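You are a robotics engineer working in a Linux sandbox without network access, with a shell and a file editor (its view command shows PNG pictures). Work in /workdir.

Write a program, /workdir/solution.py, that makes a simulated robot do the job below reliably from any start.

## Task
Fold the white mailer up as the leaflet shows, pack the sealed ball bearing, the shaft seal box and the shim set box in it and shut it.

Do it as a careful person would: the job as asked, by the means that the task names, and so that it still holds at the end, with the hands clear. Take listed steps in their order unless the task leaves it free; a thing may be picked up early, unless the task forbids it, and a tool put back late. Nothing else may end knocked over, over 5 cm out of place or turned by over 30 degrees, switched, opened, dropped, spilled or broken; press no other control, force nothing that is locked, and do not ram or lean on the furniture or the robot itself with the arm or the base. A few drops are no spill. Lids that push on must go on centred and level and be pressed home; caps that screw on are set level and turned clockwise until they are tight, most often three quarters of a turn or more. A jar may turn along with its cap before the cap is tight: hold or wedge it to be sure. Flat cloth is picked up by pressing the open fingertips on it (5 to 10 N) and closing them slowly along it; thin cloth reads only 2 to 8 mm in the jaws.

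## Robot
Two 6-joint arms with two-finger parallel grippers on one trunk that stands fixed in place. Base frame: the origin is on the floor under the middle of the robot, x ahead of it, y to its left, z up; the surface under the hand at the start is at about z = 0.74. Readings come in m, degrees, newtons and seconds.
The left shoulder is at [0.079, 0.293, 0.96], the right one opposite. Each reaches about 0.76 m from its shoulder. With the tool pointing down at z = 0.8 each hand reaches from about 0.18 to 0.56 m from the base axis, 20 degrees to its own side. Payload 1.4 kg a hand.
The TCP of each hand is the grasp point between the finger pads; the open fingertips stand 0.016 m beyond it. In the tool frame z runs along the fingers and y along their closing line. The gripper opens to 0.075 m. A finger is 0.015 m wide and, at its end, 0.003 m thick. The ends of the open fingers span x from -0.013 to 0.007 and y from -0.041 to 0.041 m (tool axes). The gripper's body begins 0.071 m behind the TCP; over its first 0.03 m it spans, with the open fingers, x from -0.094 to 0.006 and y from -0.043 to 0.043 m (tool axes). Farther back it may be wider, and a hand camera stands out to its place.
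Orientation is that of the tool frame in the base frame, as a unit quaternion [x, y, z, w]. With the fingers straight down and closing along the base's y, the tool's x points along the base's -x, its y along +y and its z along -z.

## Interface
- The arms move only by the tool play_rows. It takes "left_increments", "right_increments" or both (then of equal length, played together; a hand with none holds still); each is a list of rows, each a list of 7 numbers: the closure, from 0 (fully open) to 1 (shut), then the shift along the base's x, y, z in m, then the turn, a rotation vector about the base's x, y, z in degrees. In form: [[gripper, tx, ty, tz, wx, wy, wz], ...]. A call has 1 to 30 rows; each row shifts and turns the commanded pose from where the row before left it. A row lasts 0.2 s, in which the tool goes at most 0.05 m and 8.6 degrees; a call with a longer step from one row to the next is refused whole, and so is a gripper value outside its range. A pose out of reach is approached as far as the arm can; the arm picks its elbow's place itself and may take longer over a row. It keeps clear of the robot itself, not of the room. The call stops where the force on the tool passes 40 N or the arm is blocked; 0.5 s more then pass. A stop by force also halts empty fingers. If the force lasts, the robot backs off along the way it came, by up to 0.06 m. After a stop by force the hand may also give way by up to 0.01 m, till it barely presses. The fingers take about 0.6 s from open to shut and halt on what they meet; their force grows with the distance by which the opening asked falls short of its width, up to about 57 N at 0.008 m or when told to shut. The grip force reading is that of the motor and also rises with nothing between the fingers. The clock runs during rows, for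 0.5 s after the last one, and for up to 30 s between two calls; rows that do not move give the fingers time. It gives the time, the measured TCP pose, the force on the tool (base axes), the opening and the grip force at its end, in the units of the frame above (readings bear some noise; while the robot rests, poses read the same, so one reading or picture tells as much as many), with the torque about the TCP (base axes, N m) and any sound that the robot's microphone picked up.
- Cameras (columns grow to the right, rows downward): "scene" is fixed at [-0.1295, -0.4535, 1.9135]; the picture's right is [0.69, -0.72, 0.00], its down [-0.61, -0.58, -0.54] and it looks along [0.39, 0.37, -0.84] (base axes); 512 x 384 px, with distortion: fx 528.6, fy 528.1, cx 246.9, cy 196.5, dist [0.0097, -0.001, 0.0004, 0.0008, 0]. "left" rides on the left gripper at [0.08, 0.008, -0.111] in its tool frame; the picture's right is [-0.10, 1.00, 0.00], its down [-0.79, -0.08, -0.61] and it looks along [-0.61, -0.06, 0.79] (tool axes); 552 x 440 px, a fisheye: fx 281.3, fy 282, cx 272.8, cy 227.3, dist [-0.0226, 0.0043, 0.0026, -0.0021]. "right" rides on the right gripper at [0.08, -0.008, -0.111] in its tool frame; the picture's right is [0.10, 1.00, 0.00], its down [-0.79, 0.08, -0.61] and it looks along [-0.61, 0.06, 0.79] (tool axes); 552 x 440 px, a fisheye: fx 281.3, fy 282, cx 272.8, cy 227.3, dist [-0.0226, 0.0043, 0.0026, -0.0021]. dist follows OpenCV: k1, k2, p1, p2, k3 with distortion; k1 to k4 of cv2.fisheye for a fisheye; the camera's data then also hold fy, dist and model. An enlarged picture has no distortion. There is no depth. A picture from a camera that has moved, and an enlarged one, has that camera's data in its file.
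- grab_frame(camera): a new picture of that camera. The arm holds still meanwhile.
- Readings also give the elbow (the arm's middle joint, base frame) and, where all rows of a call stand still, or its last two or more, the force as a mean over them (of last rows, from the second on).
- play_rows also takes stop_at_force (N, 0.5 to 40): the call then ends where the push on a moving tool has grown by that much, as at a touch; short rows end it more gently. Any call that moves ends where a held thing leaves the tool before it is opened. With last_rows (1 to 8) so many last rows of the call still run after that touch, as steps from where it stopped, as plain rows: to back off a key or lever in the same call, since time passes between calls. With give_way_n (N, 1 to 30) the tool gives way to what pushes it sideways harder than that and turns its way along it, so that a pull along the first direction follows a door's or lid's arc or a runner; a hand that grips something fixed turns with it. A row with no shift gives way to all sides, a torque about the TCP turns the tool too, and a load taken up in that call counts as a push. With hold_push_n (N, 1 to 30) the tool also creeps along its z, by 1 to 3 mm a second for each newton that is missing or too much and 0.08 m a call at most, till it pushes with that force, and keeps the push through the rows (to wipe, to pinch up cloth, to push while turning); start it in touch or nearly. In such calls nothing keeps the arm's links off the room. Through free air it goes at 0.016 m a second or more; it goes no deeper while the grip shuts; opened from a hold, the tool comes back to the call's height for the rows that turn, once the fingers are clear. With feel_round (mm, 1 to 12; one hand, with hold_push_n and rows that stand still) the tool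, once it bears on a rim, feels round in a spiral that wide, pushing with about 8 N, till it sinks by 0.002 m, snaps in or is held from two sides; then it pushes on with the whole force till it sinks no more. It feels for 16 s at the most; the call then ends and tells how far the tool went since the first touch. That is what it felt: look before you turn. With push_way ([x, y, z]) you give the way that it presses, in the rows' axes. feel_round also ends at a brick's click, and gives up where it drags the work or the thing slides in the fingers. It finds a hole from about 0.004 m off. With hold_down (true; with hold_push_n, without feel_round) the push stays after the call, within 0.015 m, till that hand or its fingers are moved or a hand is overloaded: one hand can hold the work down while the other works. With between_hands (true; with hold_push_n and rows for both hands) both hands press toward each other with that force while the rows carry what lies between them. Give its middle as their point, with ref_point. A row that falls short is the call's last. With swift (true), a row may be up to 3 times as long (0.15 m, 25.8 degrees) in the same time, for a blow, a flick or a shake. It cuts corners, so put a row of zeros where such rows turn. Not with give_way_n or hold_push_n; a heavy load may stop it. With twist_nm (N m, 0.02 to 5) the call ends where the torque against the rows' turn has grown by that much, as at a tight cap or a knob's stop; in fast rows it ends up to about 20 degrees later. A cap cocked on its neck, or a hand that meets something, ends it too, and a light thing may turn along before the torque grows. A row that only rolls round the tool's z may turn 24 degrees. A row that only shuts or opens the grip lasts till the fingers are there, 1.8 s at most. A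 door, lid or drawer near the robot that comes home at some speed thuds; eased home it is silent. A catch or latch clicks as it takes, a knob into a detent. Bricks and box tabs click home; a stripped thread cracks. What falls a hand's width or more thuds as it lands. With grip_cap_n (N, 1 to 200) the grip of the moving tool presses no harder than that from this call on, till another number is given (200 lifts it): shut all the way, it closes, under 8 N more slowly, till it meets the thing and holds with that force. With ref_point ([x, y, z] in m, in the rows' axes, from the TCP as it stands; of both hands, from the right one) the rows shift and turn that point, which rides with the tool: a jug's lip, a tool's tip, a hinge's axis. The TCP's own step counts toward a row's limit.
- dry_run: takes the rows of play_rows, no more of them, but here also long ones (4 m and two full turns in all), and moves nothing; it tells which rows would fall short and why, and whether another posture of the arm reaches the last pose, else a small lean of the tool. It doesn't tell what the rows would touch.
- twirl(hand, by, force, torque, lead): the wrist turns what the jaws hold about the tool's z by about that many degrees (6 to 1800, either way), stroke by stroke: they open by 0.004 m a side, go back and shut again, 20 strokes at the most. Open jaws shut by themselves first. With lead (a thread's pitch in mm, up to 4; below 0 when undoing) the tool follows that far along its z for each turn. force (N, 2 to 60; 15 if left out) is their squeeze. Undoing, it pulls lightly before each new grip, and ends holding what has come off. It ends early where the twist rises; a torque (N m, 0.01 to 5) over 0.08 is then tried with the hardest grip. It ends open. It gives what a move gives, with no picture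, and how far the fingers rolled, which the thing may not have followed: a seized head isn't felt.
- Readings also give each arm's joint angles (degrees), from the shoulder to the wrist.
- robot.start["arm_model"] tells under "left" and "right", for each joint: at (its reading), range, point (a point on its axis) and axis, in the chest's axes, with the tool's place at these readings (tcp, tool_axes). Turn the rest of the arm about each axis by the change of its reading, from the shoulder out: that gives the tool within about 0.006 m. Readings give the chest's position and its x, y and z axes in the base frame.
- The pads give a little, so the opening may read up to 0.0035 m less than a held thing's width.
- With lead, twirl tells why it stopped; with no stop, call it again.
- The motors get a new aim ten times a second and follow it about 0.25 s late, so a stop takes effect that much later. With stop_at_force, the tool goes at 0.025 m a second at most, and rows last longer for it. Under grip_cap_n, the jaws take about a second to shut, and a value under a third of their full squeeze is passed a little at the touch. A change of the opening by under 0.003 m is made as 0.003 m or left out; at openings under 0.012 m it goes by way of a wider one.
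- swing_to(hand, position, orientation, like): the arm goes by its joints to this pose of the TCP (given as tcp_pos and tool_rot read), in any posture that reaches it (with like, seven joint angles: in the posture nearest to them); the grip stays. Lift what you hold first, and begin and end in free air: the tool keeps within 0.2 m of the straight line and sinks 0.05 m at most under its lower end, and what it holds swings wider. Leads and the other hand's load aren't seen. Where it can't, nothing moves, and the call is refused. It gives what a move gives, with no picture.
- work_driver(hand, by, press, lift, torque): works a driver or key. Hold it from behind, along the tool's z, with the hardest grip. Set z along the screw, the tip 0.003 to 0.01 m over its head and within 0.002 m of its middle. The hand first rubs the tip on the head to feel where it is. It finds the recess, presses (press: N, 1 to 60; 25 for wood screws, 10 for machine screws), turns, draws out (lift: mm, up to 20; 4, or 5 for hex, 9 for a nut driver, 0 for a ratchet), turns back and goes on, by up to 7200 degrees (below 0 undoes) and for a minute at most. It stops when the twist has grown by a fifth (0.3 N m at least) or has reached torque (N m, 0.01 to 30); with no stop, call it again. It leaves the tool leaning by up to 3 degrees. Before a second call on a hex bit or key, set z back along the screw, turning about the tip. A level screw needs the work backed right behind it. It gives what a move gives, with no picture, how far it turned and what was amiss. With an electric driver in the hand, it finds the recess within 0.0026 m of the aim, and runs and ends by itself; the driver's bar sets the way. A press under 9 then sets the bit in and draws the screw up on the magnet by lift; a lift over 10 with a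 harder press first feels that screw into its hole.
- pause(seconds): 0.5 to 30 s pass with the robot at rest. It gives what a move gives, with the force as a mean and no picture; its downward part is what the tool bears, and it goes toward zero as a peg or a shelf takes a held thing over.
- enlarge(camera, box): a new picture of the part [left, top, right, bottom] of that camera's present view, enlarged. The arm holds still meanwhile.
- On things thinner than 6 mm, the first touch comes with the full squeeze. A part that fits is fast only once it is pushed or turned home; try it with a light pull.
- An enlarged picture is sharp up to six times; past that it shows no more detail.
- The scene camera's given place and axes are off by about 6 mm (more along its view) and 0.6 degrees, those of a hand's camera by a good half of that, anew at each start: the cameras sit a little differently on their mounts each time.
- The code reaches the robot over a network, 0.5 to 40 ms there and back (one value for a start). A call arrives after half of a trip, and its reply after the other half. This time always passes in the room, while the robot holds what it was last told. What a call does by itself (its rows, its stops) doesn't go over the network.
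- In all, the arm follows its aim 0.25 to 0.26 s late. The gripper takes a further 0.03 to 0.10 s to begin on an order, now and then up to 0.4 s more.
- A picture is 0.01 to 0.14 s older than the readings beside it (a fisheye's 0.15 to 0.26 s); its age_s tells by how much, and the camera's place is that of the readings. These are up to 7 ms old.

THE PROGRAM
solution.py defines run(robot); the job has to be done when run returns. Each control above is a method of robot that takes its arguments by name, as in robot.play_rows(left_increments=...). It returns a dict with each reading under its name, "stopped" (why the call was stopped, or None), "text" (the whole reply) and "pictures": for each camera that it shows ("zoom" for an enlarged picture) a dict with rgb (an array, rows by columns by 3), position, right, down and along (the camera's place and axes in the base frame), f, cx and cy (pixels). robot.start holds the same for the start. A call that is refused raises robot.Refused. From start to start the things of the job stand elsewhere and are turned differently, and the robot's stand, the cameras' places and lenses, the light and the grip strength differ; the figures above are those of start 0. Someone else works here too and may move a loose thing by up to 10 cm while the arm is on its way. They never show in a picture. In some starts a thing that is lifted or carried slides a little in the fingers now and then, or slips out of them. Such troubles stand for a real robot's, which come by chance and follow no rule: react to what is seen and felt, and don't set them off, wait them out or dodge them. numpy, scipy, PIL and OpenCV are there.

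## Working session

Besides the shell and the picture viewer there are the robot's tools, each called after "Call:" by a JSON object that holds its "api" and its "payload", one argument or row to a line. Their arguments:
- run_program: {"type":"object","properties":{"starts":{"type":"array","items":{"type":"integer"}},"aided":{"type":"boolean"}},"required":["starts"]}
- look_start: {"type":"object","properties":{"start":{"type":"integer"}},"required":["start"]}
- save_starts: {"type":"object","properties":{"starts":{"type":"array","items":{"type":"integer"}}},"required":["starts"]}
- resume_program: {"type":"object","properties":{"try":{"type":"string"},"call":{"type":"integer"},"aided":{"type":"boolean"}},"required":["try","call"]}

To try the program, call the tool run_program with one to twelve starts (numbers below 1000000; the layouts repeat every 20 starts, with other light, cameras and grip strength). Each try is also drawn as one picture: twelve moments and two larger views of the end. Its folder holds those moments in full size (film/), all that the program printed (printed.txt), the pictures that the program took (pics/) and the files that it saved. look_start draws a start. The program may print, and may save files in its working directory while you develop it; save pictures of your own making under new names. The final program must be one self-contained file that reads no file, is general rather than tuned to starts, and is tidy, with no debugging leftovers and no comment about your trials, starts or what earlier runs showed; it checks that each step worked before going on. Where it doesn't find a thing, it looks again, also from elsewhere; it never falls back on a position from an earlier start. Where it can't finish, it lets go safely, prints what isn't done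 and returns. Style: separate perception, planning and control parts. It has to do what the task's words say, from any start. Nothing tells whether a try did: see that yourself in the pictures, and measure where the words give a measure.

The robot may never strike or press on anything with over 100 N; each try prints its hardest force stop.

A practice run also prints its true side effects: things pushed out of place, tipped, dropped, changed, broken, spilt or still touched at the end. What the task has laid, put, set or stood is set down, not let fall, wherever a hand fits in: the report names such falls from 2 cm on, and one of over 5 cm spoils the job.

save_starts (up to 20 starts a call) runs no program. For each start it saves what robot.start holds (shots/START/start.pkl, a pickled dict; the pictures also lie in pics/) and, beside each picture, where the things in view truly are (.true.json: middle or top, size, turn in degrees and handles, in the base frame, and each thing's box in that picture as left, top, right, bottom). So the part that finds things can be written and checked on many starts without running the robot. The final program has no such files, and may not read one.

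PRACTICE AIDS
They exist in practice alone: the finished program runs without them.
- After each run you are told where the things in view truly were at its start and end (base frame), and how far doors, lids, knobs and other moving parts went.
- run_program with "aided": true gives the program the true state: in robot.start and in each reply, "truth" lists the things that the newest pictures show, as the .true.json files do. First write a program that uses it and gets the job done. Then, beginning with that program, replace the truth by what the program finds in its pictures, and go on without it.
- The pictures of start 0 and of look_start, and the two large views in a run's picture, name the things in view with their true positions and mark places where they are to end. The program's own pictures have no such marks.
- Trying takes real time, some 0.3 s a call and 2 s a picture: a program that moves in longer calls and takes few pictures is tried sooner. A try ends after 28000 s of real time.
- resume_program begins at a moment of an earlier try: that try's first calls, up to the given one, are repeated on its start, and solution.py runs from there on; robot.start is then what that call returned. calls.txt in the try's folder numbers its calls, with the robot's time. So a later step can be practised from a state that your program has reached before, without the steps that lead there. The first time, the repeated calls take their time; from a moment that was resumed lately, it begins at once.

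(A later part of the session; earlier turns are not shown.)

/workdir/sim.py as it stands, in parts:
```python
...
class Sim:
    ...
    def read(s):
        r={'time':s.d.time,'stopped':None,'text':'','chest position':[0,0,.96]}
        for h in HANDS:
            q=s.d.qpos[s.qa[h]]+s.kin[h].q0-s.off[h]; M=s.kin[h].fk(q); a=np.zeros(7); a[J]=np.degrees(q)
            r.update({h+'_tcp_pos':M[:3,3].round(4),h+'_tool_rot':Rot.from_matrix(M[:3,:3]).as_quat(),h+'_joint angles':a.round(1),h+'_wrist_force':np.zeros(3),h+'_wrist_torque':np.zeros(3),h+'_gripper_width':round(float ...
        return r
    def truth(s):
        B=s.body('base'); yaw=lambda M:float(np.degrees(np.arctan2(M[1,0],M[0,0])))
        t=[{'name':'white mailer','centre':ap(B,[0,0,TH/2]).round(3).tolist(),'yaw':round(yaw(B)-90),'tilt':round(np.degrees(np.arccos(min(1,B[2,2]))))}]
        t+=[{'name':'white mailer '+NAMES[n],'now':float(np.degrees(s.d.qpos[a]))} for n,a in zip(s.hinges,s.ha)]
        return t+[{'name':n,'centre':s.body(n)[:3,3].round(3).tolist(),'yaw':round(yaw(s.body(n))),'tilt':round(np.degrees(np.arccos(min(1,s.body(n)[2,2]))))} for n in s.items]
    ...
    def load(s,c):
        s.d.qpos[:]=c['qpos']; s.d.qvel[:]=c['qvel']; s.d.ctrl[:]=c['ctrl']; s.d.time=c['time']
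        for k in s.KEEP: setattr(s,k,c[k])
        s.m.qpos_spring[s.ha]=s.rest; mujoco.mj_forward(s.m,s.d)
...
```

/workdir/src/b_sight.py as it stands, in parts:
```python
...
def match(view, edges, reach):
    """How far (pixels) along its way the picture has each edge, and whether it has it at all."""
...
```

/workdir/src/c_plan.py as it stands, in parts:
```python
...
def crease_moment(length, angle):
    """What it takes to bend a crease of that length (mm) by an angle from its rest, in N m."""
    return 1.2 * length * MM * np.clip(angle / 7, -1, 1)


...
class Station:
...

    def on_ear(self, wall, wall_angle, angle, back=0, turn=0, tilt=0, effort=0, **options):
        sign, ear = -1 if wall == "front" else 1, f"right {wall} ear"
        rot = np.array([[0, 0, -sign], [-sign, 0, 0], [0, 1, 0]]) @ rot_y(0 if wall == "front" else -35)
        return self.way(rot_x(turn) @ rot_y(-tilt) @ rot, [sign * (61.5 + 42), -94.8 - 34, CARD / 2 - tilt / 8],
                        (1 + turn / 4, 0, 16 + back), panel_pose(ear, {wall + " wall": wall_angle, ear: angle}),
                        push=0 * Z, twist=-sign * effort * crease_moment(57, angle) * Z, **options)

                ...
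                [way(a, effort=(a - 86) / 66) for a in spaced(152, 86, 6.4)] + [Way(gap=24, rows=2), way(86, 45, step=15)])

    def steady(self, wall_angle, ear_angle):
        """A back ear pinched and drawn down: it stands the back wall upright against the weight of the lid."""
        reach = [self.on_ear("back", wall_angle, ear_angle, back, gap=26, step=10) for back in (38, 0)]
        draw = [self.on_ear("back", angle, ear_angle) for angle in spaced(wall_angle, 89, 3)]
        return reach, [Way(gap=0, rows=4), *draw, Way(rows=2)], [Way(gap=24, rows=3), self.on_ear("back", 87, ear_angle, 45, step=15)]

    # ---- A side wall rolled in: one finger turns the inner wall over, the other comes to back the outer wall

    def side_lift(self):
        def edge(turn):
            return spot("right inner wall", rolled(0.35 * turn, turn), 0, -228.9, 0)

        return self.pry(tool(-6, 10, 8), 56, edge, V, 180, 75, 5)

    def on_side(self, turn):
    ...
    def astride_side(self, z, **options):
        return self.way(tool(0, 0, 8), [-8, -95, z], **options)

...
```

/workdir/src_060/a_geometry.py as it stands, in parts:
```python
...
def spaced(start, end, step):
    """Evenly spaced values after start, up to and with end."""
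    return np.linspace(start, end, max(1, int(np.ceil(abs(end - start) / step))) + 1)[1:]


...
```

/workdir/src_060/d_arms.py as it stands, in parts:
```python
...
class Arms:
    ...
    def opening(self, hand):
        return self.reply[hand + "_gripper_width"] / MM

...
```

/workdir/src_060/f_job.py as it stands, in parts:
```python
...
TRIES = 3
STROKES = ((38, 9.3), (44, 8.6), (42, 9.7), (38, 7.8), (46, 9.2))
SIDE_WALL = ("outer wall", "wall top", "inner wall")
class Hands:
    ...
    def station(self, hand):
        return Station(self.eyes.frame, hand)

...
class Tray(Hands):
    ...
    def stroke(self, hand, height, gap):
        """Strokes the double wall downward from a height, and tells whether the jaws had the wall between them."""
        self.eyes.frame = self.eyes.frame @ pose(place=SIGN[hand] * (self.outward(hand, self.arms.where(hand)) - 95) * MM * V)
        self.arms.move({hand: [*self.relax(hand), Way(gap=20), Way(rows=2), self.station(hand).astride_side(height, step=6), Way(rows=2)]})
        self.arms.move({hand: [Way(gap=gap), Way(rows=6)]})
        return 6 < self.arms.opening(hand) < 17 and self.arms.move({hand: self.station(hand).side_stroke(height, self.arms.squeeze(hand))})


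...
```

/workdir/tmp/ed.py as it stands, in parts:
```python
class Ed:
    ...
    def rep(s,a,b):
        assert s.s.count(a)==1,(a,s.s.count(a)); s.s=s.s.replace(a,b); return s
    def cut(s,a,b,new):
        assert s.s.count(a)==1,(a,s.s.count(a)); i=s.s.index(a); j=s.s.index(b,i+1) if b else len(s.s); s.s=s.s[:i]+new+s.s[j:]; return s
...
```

```bash
cd /workdir && cat lab.py exp_plain.py exp.py stub.py build.sh tmp/rl.py tmp/v1.py
```

```text
"""dev harness: loads src/ parts, adds truth-based eyes, logging, checkpoints"""
import sys,glob,pickle,os,time,copy,inspect
sys.path.insert(0,'/workdir')
for _f in sorted(glob.glob('/workdir/src/[a-z]_*.py')): exec(compile(open(_f).read(),_f,'exec'),globals())
import dev
np.set_printoptions(precision=0,suppress=True,linewidth=170,floatmode='fixed')
AB=lambda n:''.join(w[0] for w in n.split()).upper()
class Tap:
    """wraps the robot: counts calls, logs notes and pictures"""
    def __init__(s,robot,out=None):
        s.robot=robot; s.Refused=robot.Refused; s.start=dict(robot.start); s.n=0; s.log=[]; s.truth={}; s.sim=bool(robot.start.get('sim')); s.tag=''; s.last=s.start; s.probe=None
        s.f=out or (sys.stdout if s.sim else open('log.txt','w')); s.resumed=s.start['time']>1 and not s.sim; s.seen={}; s.looks=[]
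        s.upd(s.start)
    def p(s,*a): print(*a,file=s.f,flush=True)
    def upd(s,r):
        for t in r.get('truth') or []:
            n=t['name'].replace('white mailer ','').replace('tuck flap','tuck'); s.truth[n]=t
    def __getattr__(s,name):
        if name.startswith('__'): raise AttributeError(name)
        def call(**k):
            r=getattr(s.robot,name)(**k); s.n+=1; s.upd(r); lite={a:b for a,b in r.items() if a not in('pictures','truth')}
            if name in('grab_frame','enlarge'): s.log.append(('pic',k['camera'],dict(list(r['pictures'].values())[0]),r.get('truth'),s.last,s.tag))
            elif name!='dry_run':
                s.last=lite; s.log.append(('move',lite,name,s.tag,k,s.probe() if s.probe else None))
                note=[x for x in r['text'].split('\n') if x and not x.startswith(('left_','right_','chest','time')) and 'allow a turn' not in x and 'stops so far' not in x]
                if note or r['stopped']: s.p('  NOTE',s.n,str(note)[:200],[(a,b) for a,b in r.items() if not a.startswith(('left','right','chest','time','text','stopped','pictures','truth'))])
            return r
        return call
    def angles(s,before=None):
        if 'white mailer' not in s.truth: return ''
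        t=s.truth['white mailer']; now={AB(n):round(x['now']) for n,x in sorted(s.truth.items()) if 'now' in x}
        now['box']=f"{t['centre'][0]*1e3:.0f},{t['centre'][1]*1e3:.0f},{t['centre'][2]*1e3-741:.0f},y{(t['yaw']+270)%360-180:.0f},t{t['tilt']:.0f}"
        for n in ('sealed ball bearing','shaft seal box','shim set box'):
            if n in s.truth:
                p=apply(inverse(dev.box_frame(s.truth)),s.truth[n]['centre'])/MM
                if abs(p[0])<70 and abs(p[1])<100: now[n.split()[1]]=f"{p[0]:.0f},{p[1]:.0f},{p[2]:.0f}"
        old=before if before is not None else {}
        ch={k:v for k,v in now.items() if (v!=old.get(k) if isinstance(v,str) else abs(v-old.get(k,0))>1.5)}; old.update(ch)
        return ' '.join(f'{k}={v}' for k,v in ch.items())
    def save(s):
        if s.sim:
            ims=[]
            for l in s.log:
                if l[0]=='pic' and l[2]['rgb'] is not None: im=l[2]['rgb'].copy(); cv2.putText(im,l[5],(4,16),0,.5,(255,255,0),1); ims.append(im)
            if ims: dev.montage(ims[::max(1,-(-len(ims)//12))][-12:],4,'/workdir/tmp/a.png',.85)
        else: pickle.dump((s.start,s.log),open('log.pkl','wb')); pickle.dump(s.looks,open('looks.pkl','wb'))
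_jf=Arm.joints_for; WORST={}
def _jf2(s,*a):
    q,m=_jf(s,*a)
    if m>1.5e-3 and m>WORST.get(s.hand,(0,))[0]: WORST[s.hand]=(round(float(m),3),np.degrees(q).round().astype(int).tolist())
    return q,m
Arm.joints_for=_jf2
LASTFIT=[None]; _merit=merit
def merit(found):
    LASTFIT[0]=found; return _merit(found)
class Lab:
    """runs the steps of the Job with per-call logging and checkpoints"""
    def __init__(s,robot,out=None):
        s.tap=Tap(robot,out); s.arms=Arms(s.tap); s.done=[]; s.shown={}; s.watch=None
        s.no=int(os.getcwd().split('start')[-1].split('_')[0])
        s.eyes=Eyes(s.arms); s.job=Job(s.arms,s.eyes)
        if s.tap.resumed:
            c=pickle.load(open(s.nearest(s.tap.start),'rb')); s.restore(c); s.tap.upd(s.tap.start)
        s.tap.probe=lambda:{h:{k:copy.deepcopy(v) for k,v in s.arms.arm[h].__dict__.items() if k not in('chain','trail','errors')} for h in HANDS}
        play=s.arms.play; look=s.eyes.look; sight=s.eyes.sight; learn=s.eyes.learn
        def logged(rows,**k):
            ok=play(rows,**k); st=inspect.stack(0); fr=[f for f in st if f.filename.endswith(('_job.py','exp.py','solution.py'))]
            if not any(f.function=='settle' for f in st[:3]): s.see(f'{fr[0].function}:{fr[0].lineno}'+''.join(f" x{f.frame.f_locals['effort']:.1f}{f.frame.f_locals['lead']:+.0f}" for f in st if f.function=='follow') if fr else '',list(rows),[f.function for f in fr])
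            return ok
        def looked(*a,**k):
            t=time.process_time(); before=(s.eyes.frame,dict(s.eyes.angles),a,k); ok=look(*a,**k); f=LASTFIT[0]; T=s.tap.truth
            s.tap.looks.append((s.tap.n,before,[v.place for v in f.views],{h:s.arms.arm[h].errors for h in HANDS},dict(s.eyes.white)))
            d=inverse(dev.box_frame(T))@f.frame if 'white mailer' in T else np.eye(4)
            s.tap.p(f'  LOOK[{s.tap.n}] {ok} m{f.matched} q{merit(f):.2f} at {f.frame[0,3]*1e3:.0f},{f.frame[1,3]*1e3:.0f},y{heading(f.frame):.0f} off {d[0,3]*1e3:.0f},{d[1,3]*1e3:.0f},y{heading(d):.1f}',' '.join(f"{AB(n)}={x:.0f}/{T.get(n,{}).get('now',0):.0f}" for n,x in f.angles.items() if (T and abs(x-T.get(n,{}).get('now',0))>3) or (a and n in a[0])),f'{time.process_time()-t:.1f}s')
            return ok
        def sighted(part,views):
            ok=sight(part,views); caller=inspect.stack(0)[1].function
            if caller!='look':
                P,sc=max((find_part(v,part) for v in views),key=lambda f:f[1]); t=s.tap.truth.get(part.name)
                s.tap.p(f'  SIGHT[{s.tap.n}] {caller} {part.colour} {sc:.2f}',*([P[:2,3]/MM,round(heading(P))] if P is not None else []),*(['truth',np.array(t['centre'])/MM,t['yaw']] if t else []))
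            return ok
        def learned(sightings):
            ok=learn(sightings); f=s.eyes.frame
            s.tap.p(f'  LEARN[{s.tap.n}] {ok}',''.join('.x'[b is None] for _,b in sightings),*([f[:2,3]/MM,round(heading(f))] if f is not None else []),s.tap.angles(s.shown)); return ok
        askew=s.eyes.askew; in_box=s.eyes.in_box; G=globals(); fp=G['find_part']; last=[None]
        def found(*a): last[0]=fp(*a); return last[0]
        G['find_part']=found
        def askewed(part):
            d=askew(part); s.tap.p(f'  ASKEW[{s.tap.n}] {part.colour} {last[0][1]:.2f}',s.eyes.frame[:3,:3].T@d/MM); return d
        def boxed(part):
            ok=in_box(part); P=last[0][0]; s.tap.p(f'  INBOX[{s.tap.n}] {part.colour} {ok} {last[0][1]:.2f}',P is not None and apply(inverse(s.eyes.frame),P[:3,3])/MM,s.tap.angles(s.shown)); return ok
        s.eyes.askew=askewed; s.eyes.in_box=boxed
        s.arms.play=logged; s.eyes.look=looked; s.eyes.sight=sighted; s.eyes.learn=learned
    def key(s,r): return '%.1f_%d'%(r['time'],abs(round(1e3*(r['left_tcp_pos'][0]+3*r['right_tcp_pos'][1]))))
    def nearest(s,r):
        t,k=map(float,s.key(r).split('_')); far=lambda f:(lambda a:abs(float(a[1])-t)*10+abs(float(a[2])-k))(os.path.basename(f)[:-4].split('_'))
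        return min(glob.glob(f'/workdir/ck/{s.no}_*_*.pkl'),key=lambda f:(round(far(f)/3),-os.path.getmtime(f)))
    def state(s): return dict(arms={h:{k:v for k,v in s.arms.arm[h].__dict__.items() if k!='chain'} for h in HANDS},done=list(s.done),truth=s.tap.truth,n=s.tap.n,reply=s.tap.last,clicks=s.arms.clicks,eyes={k:v for k,v in s.eyes.__dict__.items() if k not in('arms','look','sight','learn','askew','in_box','last','views')})
    def restore(s,c):
        for h in HANDS: s.arms.arm[h].__dict__.update(c['arms'][h])
        s.done=c['done']; s.tap.truth=c['truth']; s.tap.n=s.tap.start['n0']=c['n']; s.arms.reply=c['reply']; s.eyes.__dict__.update(c['eyes'])
    def see(s,tag,hands,fns):
        s.tap.tag=tag; a=s.arms; t=lambda P:apply(inverse(s.eyes.frame)@P,np.array(TIP)*MM)/MM; fn=fns[0] if fns else ''; moving=fn in('travel','let_go','hold','survey')
        if s.eyes.frame is None or (any(f in('survey','inspect','let_go','park') for f in fns[:2]) and not WORST): return
        if s.watch and not moving: s.tap.grab_frame(camera={'other':OTHER[hands[0]],'own':hands[0]}.get(s.watch,s.watch))
        i=lambda v:','.join(f'{x:.0f}' for x in v+.001)
        s.tap.p(f"[{s.tap.n}] {tag if not moving else fn} "+' '.join(f"{h[0]}({i(t(a.where(h)))}) e({i(t(a.where(h))-t(a.aim(h)))}) w{a.opening(h):.{int(fn in('stroke','turn_down'))}f}"+(f' g{a.squeeze(h):.0f}' if fn=='stroke' else '') for h in hands)+' '+s.tap.angles(s.shown)+(f' REACH {WORST}' if WORST else ''))
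        WORST.clear()
    def stage(s,name,fn):
        if name in s.done: return
        s.tap.p('--',name); fn(); s.done.append(name); s.tap.tag=name+' end'; os.makedirs('/workdir/ck',exist_ok=True)
        s.arms.wait(.5); pickle.dump(s.state(),open(f"/workdir/ck/{s.no}_{s.key(s.arms.reply)}.pkl",'wb'))
        s.tap.p(f'== {name}: call {s.tap.n} t={s.arms.reply["time"]:.0f}',s.tap.angles())
from lab import *
import traceback
UPTO=None; WATCH={}
def run(robot):
    L=Lab(robot)
    try:
        if L.tap.resumed:
            for h in HANDS: L.arms.arm[h].lost=True; L.arms.resume(h)
        for n,f in L.job.steps():
            L.watch=WATCH.get(n); L.stage(n,f)
            if n==UPTO: return
        L.job.withdraw(); L.arms.wait(20); L.tap.grab_frame(camera='scene'); L.tap.p('== END',L.tap.angles())
    except (Trouble,robot.Refused) as e: L.tap.p('== TROUBLE',e); print('TROUBLE',e)
    except Exception: L.tap.p('== ERROR',traceback.format_exc()); print('ERROR')
    finally: L.tap.save()
from lab import *
import traceback
class Stop(Exception): pass
def run(robot):
    L=Lab(robot); J=L.job; A=L.arms
    def turn_down(hand,sink,home):
        other,angles=OTHER[hand],L.eyes.angles; L.tap.p('believed',angles['back wall'],angles[other+' back ear'])
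        reach,draw,away=J.station(other).steady(angles['back wall'],angles[other+' back ear'])
        J.go({other:reach[0]},85); L.watch='scene'
        A.move({other:reach[1:]}); A.move({other:draw[:1]}); A.move({other:draw[1:]})
        L.tap.grab_frame(camera='right'); L.tap.grab_frame(camera='left')
        A.follow(hand,sink[:6]); L.tap.enlarge(camera='left',box=[140,120,420,340])
        for a in (93,97,101):
            A.move({other:[J.station(other).on_ear('back',a,angles[other+' back ear']),Way(rows=3)]})
        A.follow(hand,sink[6:]); raise Stop
    J.turn_down=turn_down
    try:
        for h in HANDS: A.arm[h].lost=True; A.resume(h)
        J.fold_side('left')
    except (Trouble,robot.Refused,Stop) as e: L.tap.p('== TROUBLE',e)
    except Exception: L.tap.p('== ERROR',traceback.format_exc()); print('ERROR')
    finally: L.tap.save()
import sys; sys.path.insert(0,'/workdir'); from exp import run
#!/bin/sh
# builds the single file from src/
cd /workdir && cat src/[a-z]_*.py > "${1:-solution.py}" && python3 -m py_compile "${1:-solution.py}" && wc -l "${1:-solution.py}"
"""replays the looks of runs"""
from views import *
def looks(run):
    st,log=pickle.load(open(run+'/log.pkl','rb')); n0=st.get('n0',0); A=Arms(type('R',(),dict(start=st)))
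    for n,(frame,angles,a,k),places,errors,white in pickle.load(open(run+'/looks.pkl','rb')):
        V=[]; T={}
        for l in log[:n-n0]:
            if l[0]=='pic':
                for t in l[3] or []: T[t['name'].replace('white mailer ','').replace('tuck flap','tuck')]=t
        for l in log[n-n0-2:n-n0]:
            h=l[1]; arm=A.arm[h]; q=read_joints(l[4],h); mount=inverse(arm.chain.forward(q))@camera_pose(l[2])
            V.append(View(l[2],errors[h].true_pose(q,arm.chain.sag(q))@mount@errors[h].camera,white[h]))
        yield n,V,frame,angles,(a[0] if a else {}),T
if __name__=='__main__':
  for r in sys.argv[1:]:
   for run in sorted(glob.glob(f'/workdir/runs/{r}*')):
    for n,V,frame,angles,expect,T in looks(run):
        t=time.process_time(); f=read_mailer(V,frame,angles,expect); t1=time.process_time()
        off=pose(place=[.06,-.07,0])@frame@pose(rot_z(14)); g=read_mailer(V,off,angles,expect); t2=time.process_time(); w=inverse(f.frame)@find_mailer(V,off,f.angles); t3=time.process_time()
        print(run[-11:],n,f'merit {merit(f):.2f} m{f.matched} wrong {merit(g):.2f} m{g.matched} wide {w[:2,3]/MM} {heading(w):.0f} {t1-t:.1f}s {t3-t2:.1f}s',' '.join(f"{AB(k)}={x:.0f}/{T.get(k,{}).get('now',0):.0f}" for k,x in f.angles.items() if k in expect or (k in T and abs(x-T[k].get('now',0))>5)))
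import sys; sys.path.insert(0,'/workdir/tmp')
from rl import *
def draw(f,angles=None):
    ims=[]
    for v in f.views:
        im=np.clip(v.colour*220,0,255).astype(np.uint8).copy(); e=OUTLINE.seen(v,f.frame,angles or f.angles)
        for p,c in zip(e.pixels,e.cut): cv2.circle(im,(int(round(p[0])),int(round(p[1]))),1,(255,0,0) if c else (0,0,255),-1)
        ims.append(im)
    return ims
ims=[]
for run,no,name in (('060_start41',464,'right lid wing'),('060_start41',526,'lid')):
    for n,V,frame,angles,expect,T in looks('/workdir/runs/'+run):
        if n!=no: continue
        sprung=[k for k,a in angles.items() if a not in (0,90)]; doubts={**dict.fromkeys(sprung,3),**dict.fromkeys(expect,8)}
        f=fit(V,frame,{**angles,**expect},doubts); print(expect,{AB(k):round(f.angles[k]) for k in doubts}, 'sup old/new',support(f,angles),support(f,{}))
        print([(c,round(support(f,{name:c},carried_by(name)))) for c in range(-15,125,6)], support(f,{},carried_by(name)))
        print([(c,round(support(f,{name:c}))) for c in range(-15,125,6)])
        ims+=draw(f)
dev.montage(ims,2,'/workdir/tmp/a.png',1.1)
```

```bash
cd /workdir && cat tmp/roll.py tmp/f.sh; grep -n "turn_down\|stroke\|click" runs/066_start24/log.txt | cut -c1-150 | head -70
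```

```text
import re,glob,sys
def rolls(d):
    L=open(d+'/log.txt').read().split('\n'); st={}; S=None; out=[]
    for l in L:
        for k,v in re.findall(r'\b([LR](?:IW|WT|OW|BE|FE)|BW|FW)=(-?\d+)(?![/\d])',l): st[k]=int(v)
        if l.startswith('-- fold the') and 'wall' in l and ('left' in l or 'right' in l): S=l[12].upper(); out.append([d.split('start')[1]+l[12]]); live=True; prev=None
        if S is None or not live: continue
        m=re.match(r'\[(\d+)\] (\w+):(\d+)( x[\d.]+[-+]\d+)? ([lr])\((-?\d+),(-?\d+),(-?\d+)\) e\((.*?)\) w([\d.]+)',l)
        if m and m[2] in('stroke','drop_card') or l.startswith('=='): live=False; continue
        if m and m[2] in('roll_side','turn_down') and m[1]!=prev and st.get(S+'OW',0)>60:
            prev=m[1]; e=m[9].replace('-0','0').split(',')
            out[-1].append(f"{st[S+'OW']},{st.get(S+'WT',0)},{st.get(S+'IW',0)}"+(f"({abs(int(m[7]))},{m[8]} e{e[2]})" if m[5].upper()==S else f"[BW{st['BW']} FW{st['FW']}]"))
    return out
for a in sys.argv[1:]:
    r,s=a.split(':')
    for o in rolls(f'/workdir/runs/{r}_start{s[:-1]}'):
        if o[0][-1]==s[-1]: print(' '.join(o))
sed -e 's/ b|i_[a-z ]*:[0-9]*//g' -e 's/ \(ball\|seal\|set\)=[-0-9,]*//g' | cut -c1-${1:-200}
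22:[265] turn_down:368 r(24,-100,43) e(-4,-1,-1) w2.0 LBE=89 LIW=30 LWT=56 RBE=81 box=374,1,0,y-2,t0
23:[266] turn_down:370 x1.0+0 l(-6,78,43) e(-1,1,-4) w55.4 LOW=89 LWT=79 box=374,0,1,y-2,t0
24:[267] turn_down:370 x0.9-1 l(-7,74,39) e(-0,-2,0) w48.5 LFE=90 LWT=90
25:[268] turn_down:370 x0.9-0 l(-7,75,28) e(1,-3,1) w42.8 LIW=43 LWT=94 box=374,0,0,y-2,t0
26:[269] turn_down:370 x1.0+0 l(-7,78,17) e(1,-4,-0) w35.4 LIW=57 LWT=96 box=374,-1,1,y-2,t0
27:[270] turn_down:370 l(-7,90,15) e(1,-5,3) w10.2 FW=86 LIW=110 LWT=69 box=375,-3,1,y-2,t0
28:[271] stroke:381 l(-10,94,34) e(-2,-1,-4) w20.2 g1 LIW=94 LWT=71 RBE=83 box=377,3,5,y-1,t1
30:[273] stroke:382 l(-11,97,35) e(-3,2,-3) w9.4 g3 LIW=111 LWT=69 box=376,1,5,y0,t1
31:[273] stroke:382 l(-11,97,35) e(-3,2,-3) w9.4 g3 
32:[274] stroke:383 l(-10,98,15) e(-2,3,3) w9.5 g4 box=375,-1,1,y-2,t0
34:[276] stroke:381 l(-11,94,40) e(-3,-1,-4) w20.1 g1 LIW=94 RBE=81 box=376,4,3,y-3,t1
35:[276] stroke:381 l(-11,94,40) e(-3,-1,-4) w20.1 g1 
36:[277] stroke:382 l(-13,96,41) e(-5,1,-3) w9.2 g14 LIW=111 box=375,2,4,y-2,t1
38:[279] stroke:383 l(-16,98,33) e(-8,3,15) w8.7 g50 box=375,0,1,y-2,t0
39:[279] stroke:383 l(-16,98,33) e(-8,3,15) w8.7 g50 
40:[280] stroke:381 l(-10,94,39) e(-2,-1,-3) w19.7 g1 LIW=93 box=378,4,2,y-4,t1
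42:[282] stroke:382 l(-11,95,40) e(-3,-0,-2) w9.7 g7 LIW=110 box=377,2,2,y-3,t0
43:[282] stroke:382 l(-11,95,40) e(-3,-0,-2) w9.7 g7 
44:  NOTE 283 ['heard: click, click'] [('heard', 'click, click')]
45:[283] stroke:383 l(-20,99,5) e(-12,4,-11) w10.2 g4 FW=88 LIW=100 LWT=81 box=377,4,1,y-4,t0
46:[284] turn_down:375 r(9,-99,85) e(3,3,1) w24.1 box=377,4,0,y-4,t0
73:[323] turn_down:370 x1.0+0 r(-5,-77,47) e(1,0,1) w55.6 RIW=21 ROW=76 RWT=87 box=377,11,0,y-1,t0
74:[323] turn_down:370 x1.0+0 r(-5,-77,47) e(1,0,1) w55.6 
76:[325] turn_down:370 x1.0+0 r(-5,-69,47) e(2,7,9) w49.5 RIW=53 ROW=78 RWT=65 box=379,17,0,y-1,t0
77:[325] turn_down:370 x1.0+0 r(-5,-69,47) e(2,7,9) w49.5 
78:[326] turn_down:370 x1.3+3 r(-10,-78,18) e(-2,1,-6) w43.3 RIW=69 ROW=88 RWT=82 box=375,8,1,y-1,t0
79:[327] turn_down:370 x1.0+0 r(-10,-82,14) e(-2,-0,-4) w36.6 RWT=86 box=373,2,0,y0,t0
80:[328] turn_down:370 r(-9,-91,10) e(-1,4,-2) w9.2 RBE=90 RFE=90 RIW=110 ROW=90 RWT=70 box=377,6,1,y-2,t1
81:[329] stroke:381 r(-8,-95,35) e(-0,0,-3) w20.2 g0 box=377,5,0,y-2,t0
82:[330] stroke:382 r(-8,-95,35) e(-0,0,-3) w9.7 g7 box=377,5,1,y-2,t0
84:[332] stroke:383 r(-8,-97,7) e(-0,-2,-5) w9.4 g5 RIW=102 RWT=78 box=377,4,0,y-2,t0
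85:[332] stroke:383 r(-8,-97,7) e(-0,-2,-5) w9.4 g5 
86:[333] stroke:381 r(-8,-96,42) e(-0,-1,-2) w20.2 g0 box=377,3,0,y-2,t0
87:[334] stroke:382 r(-9,-95,42) e(-1,-0,-2) w9.5 g4 box=377,4,1,y-2,t0
88:  NOTE 335 ['heard: click, click'] [('heard', 'click, click')]
89:[335] stroke:383 r(-8,-95,15) e(-0,0,-3) w9.5 g4 RIW=99 RWT=81 box=377,4,0,y-2,t0
```

```bash
cd /workdir && cat > tmp/lock.py <<'E'
import re,glob,sys
for d in sorted(sum((glob.glob(f'/workdir/runs/{r}_*') for r in sys.argv[1:]),[])):
    try: L=open(d+'/log.txt').read().split('\n')
    except: continue
    st={}; S=None; out=[]; prev=None; click=False
    for l in L:
        for k,v in re.findall(r'\b([LR](?:IW|WT|OW|BE|FE)|BW|FW)=(-?\d+)(?![/\d])',l): st[k]=int(v)
        if l.startswith('-- fold the') and 'wall' in l and ('left' in l or 'right' in l): S=l[12].upper(); out.append([d[-11:].replace('start','')+l[12]]); mx=0; live=True
        if S is None or not live: continue
        if 'click' in l: click=True; continue
        m=re.match(r'\[(\d+)\] (\w+):(\d+)( x[\d.]+[-+]\d+)? ([lr])\((-?\d+),(-?\d+),(-?\d+)\) e\((.*?)\) w([\d.]+)(?: g(\d+))?',l)
        if l.startswith('==') or (m and m[2]=='drop_card'): live=False; continue
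        if not m or m[1]==prev or m[5].upper()!=S: continue
        prev=m[1]
        if m[2]=='turn_down' and m[4]: mx=max(mx,st.get(S+'WT',0))
        elif m[2]=='turn_down': out[-1].append(f"max{mx} home:{st[S+'WT']}/{st[S+'IW']} z{m[8]} w{m[10]}"+'!'*click); click=False; k=0
        elif m[2]=='stroke':
            k+=1
            if k%3==2: out[-1].append(f"| z{m[8]} w{m[10]}g{m[11]}"+'!'*click); click=False
            if k%3==0: out[-1].append(f">{m[8]} w{m[10]}g{m[11]} {st[S+'WT']}"+'!'*click); click=False
    for o in out: print(' '.join(o))
E
python3 tmp/lock.py 057 060 065 066; grep -n "crease\|plastic\|rest" sim.py | head -20
```

```text
48:        s.ha=np.array([m.joint(n).qposadr[0] for n in s.hinges]); s.hj=np.array([m.joint(n).id for n in s.hinges]); s.hd=m.jnt_dofadr[s.hj]; n=len(s.ha); s.rest=np.zeros(n); s.anchor=np.zeros(n); s.sg=np.ones(n); s.latched=set()
58:            flip=(th-s.rest)*s.sg<-y; s.anchor[flip]=s.rest[flip]; s.sg[flip]*=-1
59:            s.rest=s.sg*np.maximum(s.sg*s.rest,s.sg*s.anchor+s.share*(s.sg*(th-s.anchor)-y)); m.qpos_spring[s.ha]=s.rest
60:            s.emax=np.maximum(s.emax,abs(th-s.rest)); k=s.M0*(.75+.25*s.emax/np.radians(45))/s.emax; m.jnt_stiffness[s.hj]=k; m.dof_damping[s.hd]=k*.1+2e-3; m.dof_frictionloss[s.hd]=k*.06
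140:    KEEP=('rest','anchor','sg','latched','emax','q','cmd','w')
145:        s.m.qpos_spring[s.ha]=s.rest; mujoco.mj_forward(s.m,s.d)Traceback (most recent call last):
  File "/workdir/tmp/lock.py", line 18, in <module>
    k+=1
TypeError: can only concatenate str (not "int") to str
```

```bash
cd /workdir && sed -i 's/for k,v in re.findall(\(.*\)): st\[k\]=int(v)/for kk,v in re.findall(\1): st[kk]=int(v)/; s/mx=0; live=True/mx=0; k=0; live=True/' tmp/lock.py && python3 tmp/lock.py 057 060 065 066 | cut -c1-260
```

```text
057_24l max97 home:70/110 z15 w9 | z25 w10gNone >13 w10gNone 72 | z24 w9gNone >16 w10gNone 81!
057_24r max99 home:74/106 z15 w9 | z24 w9gNone >22 w9gNone 78 | z25 w9gNone >22 w9gNone 80!
057_26l max94 home:80/100 z15 w9!
057_26r max99 home:69/110 z17 w10 | z26 w9gNone >22 w9gNone 75 | z25 w9gNone >9 w9gNone 81!
057_28l max78 home:69/111 z15 w9 | z24 w9gNone >18 w9gNone 69 | z25 w9gNone >21 w9gNone 69 | z26 w9gNone >23 w9gNone 69 | z28 w9gNone >13 w10gNone 69
057_28r max99 home:75/104 z10 w13 | z21 w9gNone! >7 w10gNone 81
057_30l max98 home:82/98 z8 w13!
057_30r max99 home:72/108 z14 w9 | z25 w9gNone >4 w10gNone 81!
057_31l max99 home:72/108 z12 w9 | z23 w10gNone >10 w10gNone 79 | z23 w9gNone >19 w9gNone 79 | z26 w9gNone! >21 w10gNone 79
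057_31r max90 home:74/106 z12 w9 | z27 w9gNone >24 w9gNone 74 | z27 w9gNone >26 w9gNone 76 | z29 w9gNone >27 w9gNone 80!
057_32l max97 home:71/109 z11 w9 | z24 w10gNone >7 w10gNone 81!
057_32r max98 home:81/100 z11 w10!
057_34l max93 home:70/109 z12 w13 | z27 w8gNone >25 w8gNone 68 | z27 w9gNone >26 w9gNone 70 | z27 w13gNone
057_35l max98 home:71/109 z14 w9 | z23 w10gNone >8 w10gNone 81!
057_35r max99 home:80/100 z14 w10!
057_37l max98 home:70/110 z13 w9 | z25 w9gNone >8 w10gNone 80!
057_37r max99 home:80/100 z13 w9!
057_39l max98 home:80/100 z15 w8!
057_39r max99 home:80/100 z11 w9!
057_40l max96 home:81/100 z12 w10!
057_40r max99 home:80/100 z15 w10!
060_24l max78 home:69/111 z11 w9.2 | z35 w9.4g4 >16 w9.9g7 68 | z41 w9.2g7 >23 w9.9g10 67 | z38 w10.0g2 >22 w10.5g6 67 | z35 w9.2g13 >19 w9.7g16 74 | z45 w10.0g9 >22 w10.5g11 74
060_34l max96 home:70/110 z12 w8.7 | z40 w13.0g1 >19 w8.7g55 70 | z41 w8.4g60 >36 w8.4g60 70 | z43 w8.7g52 >37 w8.4g51 70 | z44 w11.2g35 >37 w10.9g33 70 | z48 w11.2g23 >41 w10.9g23 71
060_37l max95 home:71/109 z13 w9.4 | z38 w9.8g5 >14 w10.1g7 81!
060_37r max99 home:72/108 z14 w9.1 | z38 w9.6g7 >8 w9.4g6 81!
060_41l max98 home:81/86 z15 w21.5
060_41r max99 home:72/108 z15 w9.2 | z37 w9.7g8 >6 w9.5g6 81!
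060_42l max89 home:70/110 z14 w9.2 | z36 w9.3g4 >14 w9.7g5 68 | z40 w9.3g20 >33 w9.6g21 70 | z40 w9.7g9 >28 w8.7g54 68 | z37 w9.8g16 >22 w10.0g17 70 | z43 w8.6g54 >37 w8.6g54 70
060_43l max98 home:70/110 z15 w9.2 | z39 w13.0g0 >11 w8.9g27 81!
060_43r max99 home:69/110 z14 w10.0 | z40 w10.0g1 >22 w9.5g6 81!
060_45l max99 home:76/104 z15 w9.3 | z38 w9.3g5 >11 w9.6g6 82!
060_45r max99 home:78/102 z14 w9.3 | z37 w9.5g4 >12 w9.5g5 82!
060_47l max97 home:75/97 z12 w22.6
060_47r max95 home:70/110 z12 w9.2 | z35 w9.7g3 >11 w9.7g3 79 | z42 w8.9g32 >35 w8.9g32 79 | z41 w10.0g1 >17 w10.0g1 82!
060_53l max98 home:70/110 z14 w9.1 | z37 w12.9g0 >15 w8.7g22 72 | z42 w8.7g54 >35 w8.7g54 75 | z42 w9.9g4 >18 w10.3g6 81!
060_53r max100 home:74/106 z14 w9.1 | z38 w9.3g5 >12 w9.5g6 82!
060_56l max73 home:69/111 z6 w9.1 | z37 w9.5g4 >15 w10.3g8 66 | z41 w8.4g52 >34 w8.4g52 64 | z42 w10.6g4 >16 w11.0g7 64 | z36 w9.9g11 >14 w10.3g18 65 | z43 w10.6g12 >20 w11.0g16 62
060_58l max97 home:80/100 z15 w9.5!
060_58r max98 home:72/108 z15 w9.2 | z39 w9.7g6 >20 w10.4g10 70 | z44 w9.5g5 >15 w9.5g4 82!
065_56l max80 home:70/110 z14 w9.1 | z37 w9.5g4 >14 w9.9g6 69 | z42 w8.4g52 >34 w8.4g53 67 | z41 w10.3g3 >18 w10.6g6 69 | z38 w9.1g20 >22 w9.5g22 69 | z44 w9.9g17 >25 w10.3g18 67
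066_24l max96 home:69/110 z15 w10.2 | z35 w9.4g3 >15 w9.5g4 69 | z41 w9.2g14 >33 w8.7g50 69 | z40 w9.7g7 >5 w10.2g4 81!
066_24r max87 home:70/110 z10 w9.2 | z35 w9.7g7 >7 w9.4g5 78 | z42 w9.5g4 >15 w9.5g4 81!
```

```bash
cd /workdir && cat > tmp/ear.py <<'E'
import sys,pickle,glob,re,numpy as np
for d in sorted(sum((glob.glob(f'/workdir/runs/{r}*') for r in sys.argv[1:]),[])):
    try: st,log=pickle.load(open(d+'/log.pkl','rb'))
    except Exception as e: continue
    print(d,len(log),[ (l[0],len(l)) for l in log[:2]])
    l=[x for x in log if x[0]=='pic'][0]; print(l[3][0] if l[3] else None); break
E
python3 tmp/ear.py 065; grep -n "roll_side\|turn_down" runs/065_start56/log.txt | cut -c1-150 | head -24;  grep -n "turn_down\|believed" runs/067_start56/log.txt | cut -c1-150 | head -24
```

```text
/workdir/runs/065_start56 282 [('move', 6), ('move', 6)]
{'name': 'white mailer', 'centre': [0.361, -0.002, 0.741], 'size': [0.196, 0.123, 0.003], 'yaw': -90.0, 'tilt': 0, 'foot_top_z': [0.74, 0.743]}
13:[248] roll_side:346 l(-11,218,9) e(-3,-1,-0) w0 
14:[249] roll_side:347 x1.0+0 l(-7,201,41) e(1,-2,3) w0 LOW=18 LWT=20
15:[250] roll_side:347 x0.9-2 l(-8,182,65) e(0,-0,-0) w0 LIW=6 LOW=27 LWT=26
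16:[251] roll_side:347 x1.0-1 l(-9,160,83) e(-1,0,-1) w15 LOW=46 LWT=28
17:[252] roll_side:347 x1.0+0 l(-10,132,91) e(-3,-0,-0) w39 LFE=86 LOW=67
18:[253] roll_side:347 x1.0+0 l(-12,101,83) e(-7,-2,-1) w63 FW=84 LBE=89 LFE=89 LOW=88
19:[254] roll_side:347 x1.0-1 l(-11,86,66) e(-6,1,-4) w74 LBE=96 LIW=12 LOW=90 LWT=46
20:[255] roll_side:347 x1.0-1 l(-10,80,52) e(-5,2,-3) w74 LBE=100 LFE=94 LIW=19 LWT=60
22:[258] turn_down:368 r(24,-99,44) e(-4,-1,-0) w1.9 LBE=90 LFE=90 LWT=63 box=361,-4,0,y-2,t0
23:[259] turn_down:370 x1.0+0 l(-8,77,45) e(-2,0,-2) w53.6 LIW=27 LOW=88 LWT=80 box=361,-4,1,y-2,t0
24:[260] turn_down:370 x0.9-0 l(-8,76,38) e(-1,-0,-1) w47.9 LIW=42
25:[261] turn_down:370 x0.9-0 l(-7,77,27) e(0,-1,1) w42.2 LIW=60
26:[262] turn_down:370 x1.0+0 l(-8,80,18) e(0,-2,0) w35.7 LIW=75 LWT=78
28:[264] turn_down:370 l(-7,92,14) e(1,-3,2) w9.1 LIW=110 LOW=90 LWT=70 box=362,-6,1,y-1,t1
29:[264] turn_down:370 l(-7,92,14) e(1,-3,2) w9.1 
52:[284] turn_down:375 r(11,-105,84) e(4,0,1) w23.9 LIW=111 LWT=69 box=374,5,0,y0,t0
53:[284] turn_down:375 r(11,-105,84) e(4,0,1) w23.9 
58:[294] roll_side:346 l(-16,114,55) e(-4,2,-3) w74 
59:[295] roll_side:347 x1.0+0 l(-17,90,61) e(-5,-8,4) w75 LIW=65 LOW=67 LWT=42
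60:[296] roll_side:347 x0.8-2 l(-14,81,60) e(-2,-4,3) w75 LBE=86 LFE=88 LOW=79
61:[297] roll_side:347 x0.7-2 l(-9,77,43) e(-2,1,-3) w52 LBE=88 LIW=72 LOW=86
63:[300] turn_down:368 r(23,-102,45) e(-5,-1,1) w1.9 LOW=81 LWT=46 RBE=77 box=366,2,1,y0,t0
64:[301] turn_down:370 x1.0+0 l(-8,77,30) e(-1,0,-4) w46.7 LIW=85 LOW=85 LWT=50 box=367,1,1,y0,t0
65:[302] turn_down:370 x0.9-1 l(-8,79,20) e(-0,-0,-3) w39.1 LIW=92 LOW=87 LWT=58 box=367,0,1,y0,t0
20:believed 71.66139291990108 83.50595411919187
22:[263] turn_down:10 r(39,-101,49) e(-4,-2,-3) w26.2 
23:[265] turn_down:10 r(41,-100,49) e(-2,-1,-2) w1.9 
24:[267] turn_down:10 r(23,-100,41) e(-5,-1,-3) w2.3 LBE=90 LFE=90 LWT=63 box=361,-4,0,y-2,t0
25:[271] turn_down:12 x1.0+0 l(-8,76,44) e(-2,-1,-3) w53.2 LIW=29 LOW=88 LWT=79 box=362,-4,1,y-1,t0
26:[273] turn_down:12 x0.9-0 l(-8,75,36) e(-1,-1,-2) w48.6 LIW=31 LWT=91 box=362,-5,1,y-1,t0
27:[276] turn_down:14 r(24,-100,45) e(-2,-1,3) w2.3 LIW=33 box=362,-5,3,y-1,t2
28:[278] turn_down:14 r(24,-100,44) e(1,-1,5) w2.3 box=362,-4,3,y-1,t2
29:[280] turn_down:14 r(26,-98,43) e(5,0,7) w2.3 box=361,-4,2,y-1,t1
30:[282] turn_down:15 x1.0+0 l(-7,76,26) e(1,-2,-0) w42.6 LIW=47 LWT=93
31:[284] turn_down:15 x1.0-0 l(-7,79,17) e(0,-2,-1) w36.1 LIW=58 box=362,-4,2,y-1,t1
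```

```bash
cd /workdir && for d in runs/057_* runs/060_* runs/065_* runs/066_*; do [ -f $d/log.txt ] && echo "$d $(grep -m1 -E 'turn_down:[0-9]+ r\(' $d/log.txt | cut -d' ' -f3,4) $(python3 tmp/lock.py $(echo $d | cut -c6-8) | grep "$(echo $d | sed 's/runs.//;s/start//')l" | cut -d' ' -f2)  $(grep -B400 -m1 -E 'turn_down:' $d/log.txt | grep LOOK | grep -o ' BW=[0-9/]*' | tail -1) true $(grep -B400 -m1 -E 'turn_down:' $d/log.txt | grep -o ' BW=[0-9]* ' | tail -1)"; done
```

```text
runs/057_start24 r(23,-100,42) e(-6,-1,-2) max97   BW=73/76 true  BW=72 
runs/057_start26 r(27,-99,44) e(-2,0,1) max94   BW=75/75 true  BW=68 
runs/057_start28 r(24,-99,41) e(-4,0,-3) max78   BW=76/77 true  BW=73 
runs/057_start29     true 
runs/057_start30 r(21,-101,40) e(-7,-2,-4) max98   BW=71/75 true  BW=70 
runs/057_start31 r(26,-99,41) e(-2,-0,-3) max99   BW=76/77 true  BW=73 
runs/057_start32 r(24,-97,43) e(-4,1,-1) max97   BW=73/77 true  BW=71 
runs/057_start34 r(27,-97,44) e(-1,2,0) max93   BW=75/75 true  BW=71 
runs/057_start35 r(23,-98,42) e(-5,1,-2) max98   BW=74/78 true  BW=70 
runs/057_start37 r(21,-102,40) e(-7,-2,-4) max98   BW=70/77 true  BW=70 
runs/057_start39 r(23,-99,40) e(-6,-0,-4) max98   BW=73/74 true  BW=70 
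runs/057_start40 r(23,-98,44) e(-5,0,1) max96   BW=74/75 true  BW=70 
runs/060_start24 r(26,-97,43) e(-2,1,-1) max78   BW=76/76 true  BW=70 
runs/060_start29     true 
runs/060_start34 r(26,-99,44) e(-3,0,-0) max96   BW=75/74 true  BW=69 
runs/060_start37 r(20,-101,42) e(-8,-2,-2) max95   BW=76/76 true  BW=68 
runs/060_start41 r(25,-101,43) e(-4,-1,-1) max98   BW=76/76 true  BW=73 
runs/060_start42 r(22,-100,43) e(-6,-2,-0) max89   BW=70/74 true  BW=74 
runs/060_start43 r(25,-100,45) e(-3,-1,1) max98   BW=75/76 true  BW=71 
runs/060_start45 r(22,-100,43) e(-6,-1,-1) max99   BW=74/74 true  BW=69 
runs/060_start47 r(24,-98,42) e(-4,0,-1) max97   BW=76/76 true  BW=69 
runs/060_start53 r(25,-99,43) e(-4,-1,-1) max98   BW=76/76 true  BW=69 
runs/060_start56 r(23,-99,42) e(-6,-1,-1) max73   BW=71/74 true  BW=74 
runs/060_start58 r(25,-98,48) e(-3,1,4) max97   BW=74/78 true  BW=71 
runs/065_start56 r(24,-99,44) e(-4,-1,-0) max80   true  BW=74 
runs/066_start24 r(24,-100,43) e(-4,-1,-1) max96   true  BW=70 
```

```bash
cd /workdir && cp exp_plain.py exp.py && sed -i "s/^UPTO=None/UPTO='fold the left wall'/" exp.py && python3 - <<'E'
import sys; sys.path.insert(0,'tmp')
from ed import Ed
with Ed('c_plan') as e:
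    e.rep("def on_ear(self, wall, wall_angle, angle, back=0, turn=0, tilt=0, effort=0, **options):","def on_ear(self, wall, wall_angle, angle, back=0, turn=0, tilt=0, effort=0, press=0, **options):")
    e.rep("push=0 * Z, twist=-sign * effort * crease_moment(57, angle) * Z, **options)","push=-press * Z, twist=-sign * effort * crease_moment(57, angle) * Z, **options)")
    e.cut('        """A back ear pinched and drawn down','    # ---- A side wall rolled in','''        """A back ear pinched and pressed to the floor: it stands the back wall upright against the weight of the lid."""
        reach = [self.on_ear("back", wall_angle, ear_angle, back, gap=26, step=10) for back in (38, 0)]
        draw = [self.on_ear("back", wall_angle + (92 - wall_angle) * t, ear_angle, press=7 * t) for t in spaced(0, 1, 1 / 8)]
        away = [self.on_ear("back", 90, ear_angle, rows=3), Way(gap=24, rows=3), self.on_ear("back", 87, ear_angle, 45, step=15)]
        return reach, [Way(gap=0, rows=4), *draw, Way(rows=2)], away

''')
with Ed('f_job') as e:
    e.rep("STROKES = ((38, 9.3), (44, 8.6), (42, 9.7), (38, 7.8), (46, 9.2))","STROKES = ((37, 9.5), (35, 9.8), (38, 9.3), (33, 10.0), (40, 9.6), (35, 9.2))")
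    e.rep("Way(gap=20), Way(rows=2), self.station(hand).astride_side(height, step=6)","Way(gap=17), Way(rows=2), self.station(hand).astride_side(height, step=6)")
    e.rep("return 6 < self.arms.opening(hand) < 17 and","return 6 < self.arms.opening(hand) < 18 and")
s=open('lab.py').read()
s=s.replace("        for n in ('sealed ball bearing','shaft seal box','shim set box'):\n            if n in s.truth:","        if 'left back ear' in s.truth: now['ez']=f\"{(s.truth['left back ear']['centre'][2]-t['centre'][2])*1e3:.0f}\"\n        for n in ('sealed ball bearing','shaft seal box','shim set box'):\n            if n in s.truth:")
open('lab.py','w').write(s)
E
grep -n "ez" lab.py | head -2; sed -n '/^def spaced/,/^$/p' src/a_geometry.py; python3 tmp/fuzz.py 0 1 0
```

```text
33:        if 'left back ear' in s.truth: now['ez']=f"{(s.truth['left back ear']['centre'][2]-t['centre'][2])*1e3:.0f}"
108:        s.tap.p(f"[{s.tap.n}] {tag if not moving else fn} "+' '.join(f"{h[0]}({i(t(a.where(h)))}) e({i(t(a.where(h))-t(a.aim(h)))}) w{a.opening(h):.{int(fn in('stroke','turn_down'))}f}"+(f' g{a.squeeze(h):.0f}' if fn=='stroke' else '') for h in hands)+' '+s.tap.angles(s.shown)+(f' REACH {WORST}' if WORST else ''))
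def spaced(start, end, step):
    """Evenly spaced values after start, up to and with end."""
    return np.linspace(start, end, max(1, int(np.ceil(abs(end - start) / step))) + 1)[1:]

The mailer is packed and shut.
0 321 calls 794 s 6
The mailer is packed and shut.
1 321 calls 798 s 7
```

Call:
{"api": "resume_program", "payload": {
  "try": "060_start56",
  "call": 227,
  "aided": true
}}

```text
start 56: the program ran to its end; ended at 528 s after 54 calls; force stops 0; side effects: none; picture: runs/068_start56/film.png
truly, at the start (base frame, m): white mailer middle [0.253, -0.181, 0.741], turned -74.0 degrees; sealed ball bearing middle [0.459, 0.16, 0.75], turned -1.0 degrees; white mailer inside top [0.257, -0.18, 0.743], turned -74.0 degrees; shaft seal box middle [0.543, -0.379, 0.749], turned -149.0 degrees; shim set box middle [0.453, -0.371, 0.748], turned -111.0 degrees; white mailer left back ear middle [0.307, -0.038, 0.741], turned to 0.0 degrees (shut 90.0, open 0.0); white mailer left outer wall middle [0.217, -0.056, 0.741], turned to 0.0 degrees (shut 90.0, open 0.0); white mailer left wall top middle [0.208, -0.023, 0.741], turned to 0.0 degrees (shut 90.0, open 0.0); white mailer left inner wall middle [0.198, 0.01, 0.741], turned to 0.0 degrees (shut 90.0, open 0.0); white mailer back wall middle [0.343, -0.155, 0.741], turned to -0.0 degrees (shut 90.0, open 0.0); white mailer left lid wing middle [0.401, -0.024, 0.741], turned to 0.0 degrees (shut 90.0, open 0.0); white mailer left front ear middle [0.131, -0.089, 0.741], turned to -0.0 degrees (shut 90.0, open 0.0); white mailer lid middle [0.43, -0.13, 0.741], turned to -0.0 degrees (shut 90.0, open 0.0); white mailer front wall middle [0.164, -0.207, 0.741], turned to 0.0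 degrees (shut 90.0, open 0.0); white mailer right front ear middle [0.199, -0.324, 0.741], turned to -0.0 degrees (shut 90.0, open 0.0); white mailer right back ear middle [0.375, -0.273, 0.741], turned to 0.0 degrees (shut 90.0, open 0.0)
truly, at the end (base frame, m): white mailer middle [0.364, -0.004, 0.741], turned -90.0 degrees; sealed ball bearing middle [0.464, 0.223, 0.75], turned 14.0 degrees; white mailer inside top [0.368, -0.004, 0.743], turned -90.0 degrees; shaft seal box middle [0.543, -0.379, 0.749], turned -149.0 degrees; shim set box middle [0.453, -0.371, 0.748], turned -111.0 degrees; white mailer left wall top middle [0.364, 0.091, 0.805], turned to 88.6 degrees (shut 90.0, open 0.0); white mailer right front ear middle [0.328, -0.102, 0.773], turned to 83.8 degrees (shut 90.0, open 0.0); white mailer left outer wall middle [0.364, 0.095, 0.773], turned to 89.6 degrees (shut 90.0, open 0.0); white mailer left inner wall middle [0.364, 0.087, 0.774], turned to 90.7 degrees (shut 90.0, open 0.0); white mailer right lid wing middle [0.472, -0.108, 0.846], turned to 43.6 degrees (shut 90.0, open 0.0); white mailer left lid wing middle [0.479, 0.106, 0.832], turned to 0.1 degrees (shut 90.0, open 0.0); white mailer right back ear middle [0.397, -0.102, 0.771], turned to 83.6 degrees (shut 90.0, open 0.0); white mailer right outer wall middle [0.364, -0.134, 0.742], turned to 0.0 degrees (shut 90.0, open 0.0); white mailer right wall top middle [0.363, -0.169, 0.742], turned to -0.2 degrees (shut 90.0, open 0.0); white mailer right inner wall middle [0.363, -0.203, 0.742], turned to 0.2 degrees (shut 90.0, open 0.0); white mailer front wall middle [0.301, -0.004, 0.773], turned to 87.9 degrees (shut 90.0, open 0.0)
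truly, parts that move: white mailer left back ear turns from 90 (shut) to 0 (open) degrees: 0 at the start, 0 to 99.6 on the way, 89.5 at the end; white mailer left outer wall turns from 90 (shut) to 0 (open) degrees: 0 at the start, 0 to 90.5 on the way, 89.6 at the end; white mailer left wall top turns from 90 (shut) to 0 (open) degrees: 0 at the start, 0 to 94 on the way, 88.6 at the end; white mailer left inner wall turns from 90 (shut) to 0 (open) degrees: 0 at the start, 0 to 107 on the way, 90.7 at the end; white mailer back wall turns from 90 (shut) to 0 (open) degrees: -0 at the start, -0 to 90.8 on the way, 90.7 at the end; white mailer left lid wing turns from 90 (shut) to 0 (open) degrees: 0 at the start, 0 to 0.1 on the way, 0.1 at the end; white mailer left front ear turns from 90 (shut) to 0 (open) degrees: -0 at the start, -0 to 91.2 on the way, 89.5 at the end; white mailer lid turns from 90 (shut) to 0 (open) degrees: -0 at the start, -64.1 to -0 on the way, -64.1 at the end
```

```bash
cd /workdir && grep "turn_down\|stroke\|click\|==" runs/068_start56/log.txt | cut -c1-150 | uniq -w5 | head -24
```

```text
[259] turn_down:368 r(29,-97,45) e(2,1,3) w1.9 LBE=90 LWT=63 box=363,-2,0,y-1,t0 ez=30
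[261] turn_down:370 x1.0+0 l(-5,79,45) e(1,2,-1) w55.5 LFE=89 LIW=26 LOW=86 LWT=80 box=363,-3,0,y-1,t0
[262] turn_down:370 x0.9-0 l(-6,77,38) e(0,1,-1) w47.5 LIW=35 LWT=87 box=364,-3,0,y-1,t0
[263] turn_down:370 x0.9-1 l(-6,77,27) e(2,-1,0) w43.7 LIW=46 LOW=88 LWT=92
[264] turn_down:370 x1.0-0 l(-6,80,16) e(1,-2,-2) w36.5 LIW=59 LWT=94
[266] turn_down:370 l(-7,93,14) e(1,-2,1) w9.1 LIW=107 LOW=90 LWT=73 box=363,-5,1,y0,t0 ez=29
[267] stroke:381 l(-8,94,37) e(-0,-1,0) w17.5 g0 LIW=104 LWT=75
[268] stroke:382 l(-8,93,38) e(0,-2,1) w10.3 g0 
  NOTE 269 ['heard: click, click'] [('heard', 'click, click')]
[269] stroke:383 l(-9,94,15) e(-1,-1,4) w9.9 g2 FW=88 LIW=99 LWT=81 box=363,-4,0,y-1,t0 ez=30
[270] turn_down:375 r(10,-99,84) e(4,0,1) w23.9 box=364,-4,0,y0,t0
== fold the left wall: call 281 t=528 BW=91 FW=88 LBE=90 LFE=90 LIW=91 LOW=90 LWT=89 L=-64 RBE=84 RFE=84 RLW=44 box=364,-4,0,y0,t0 ez=30
```

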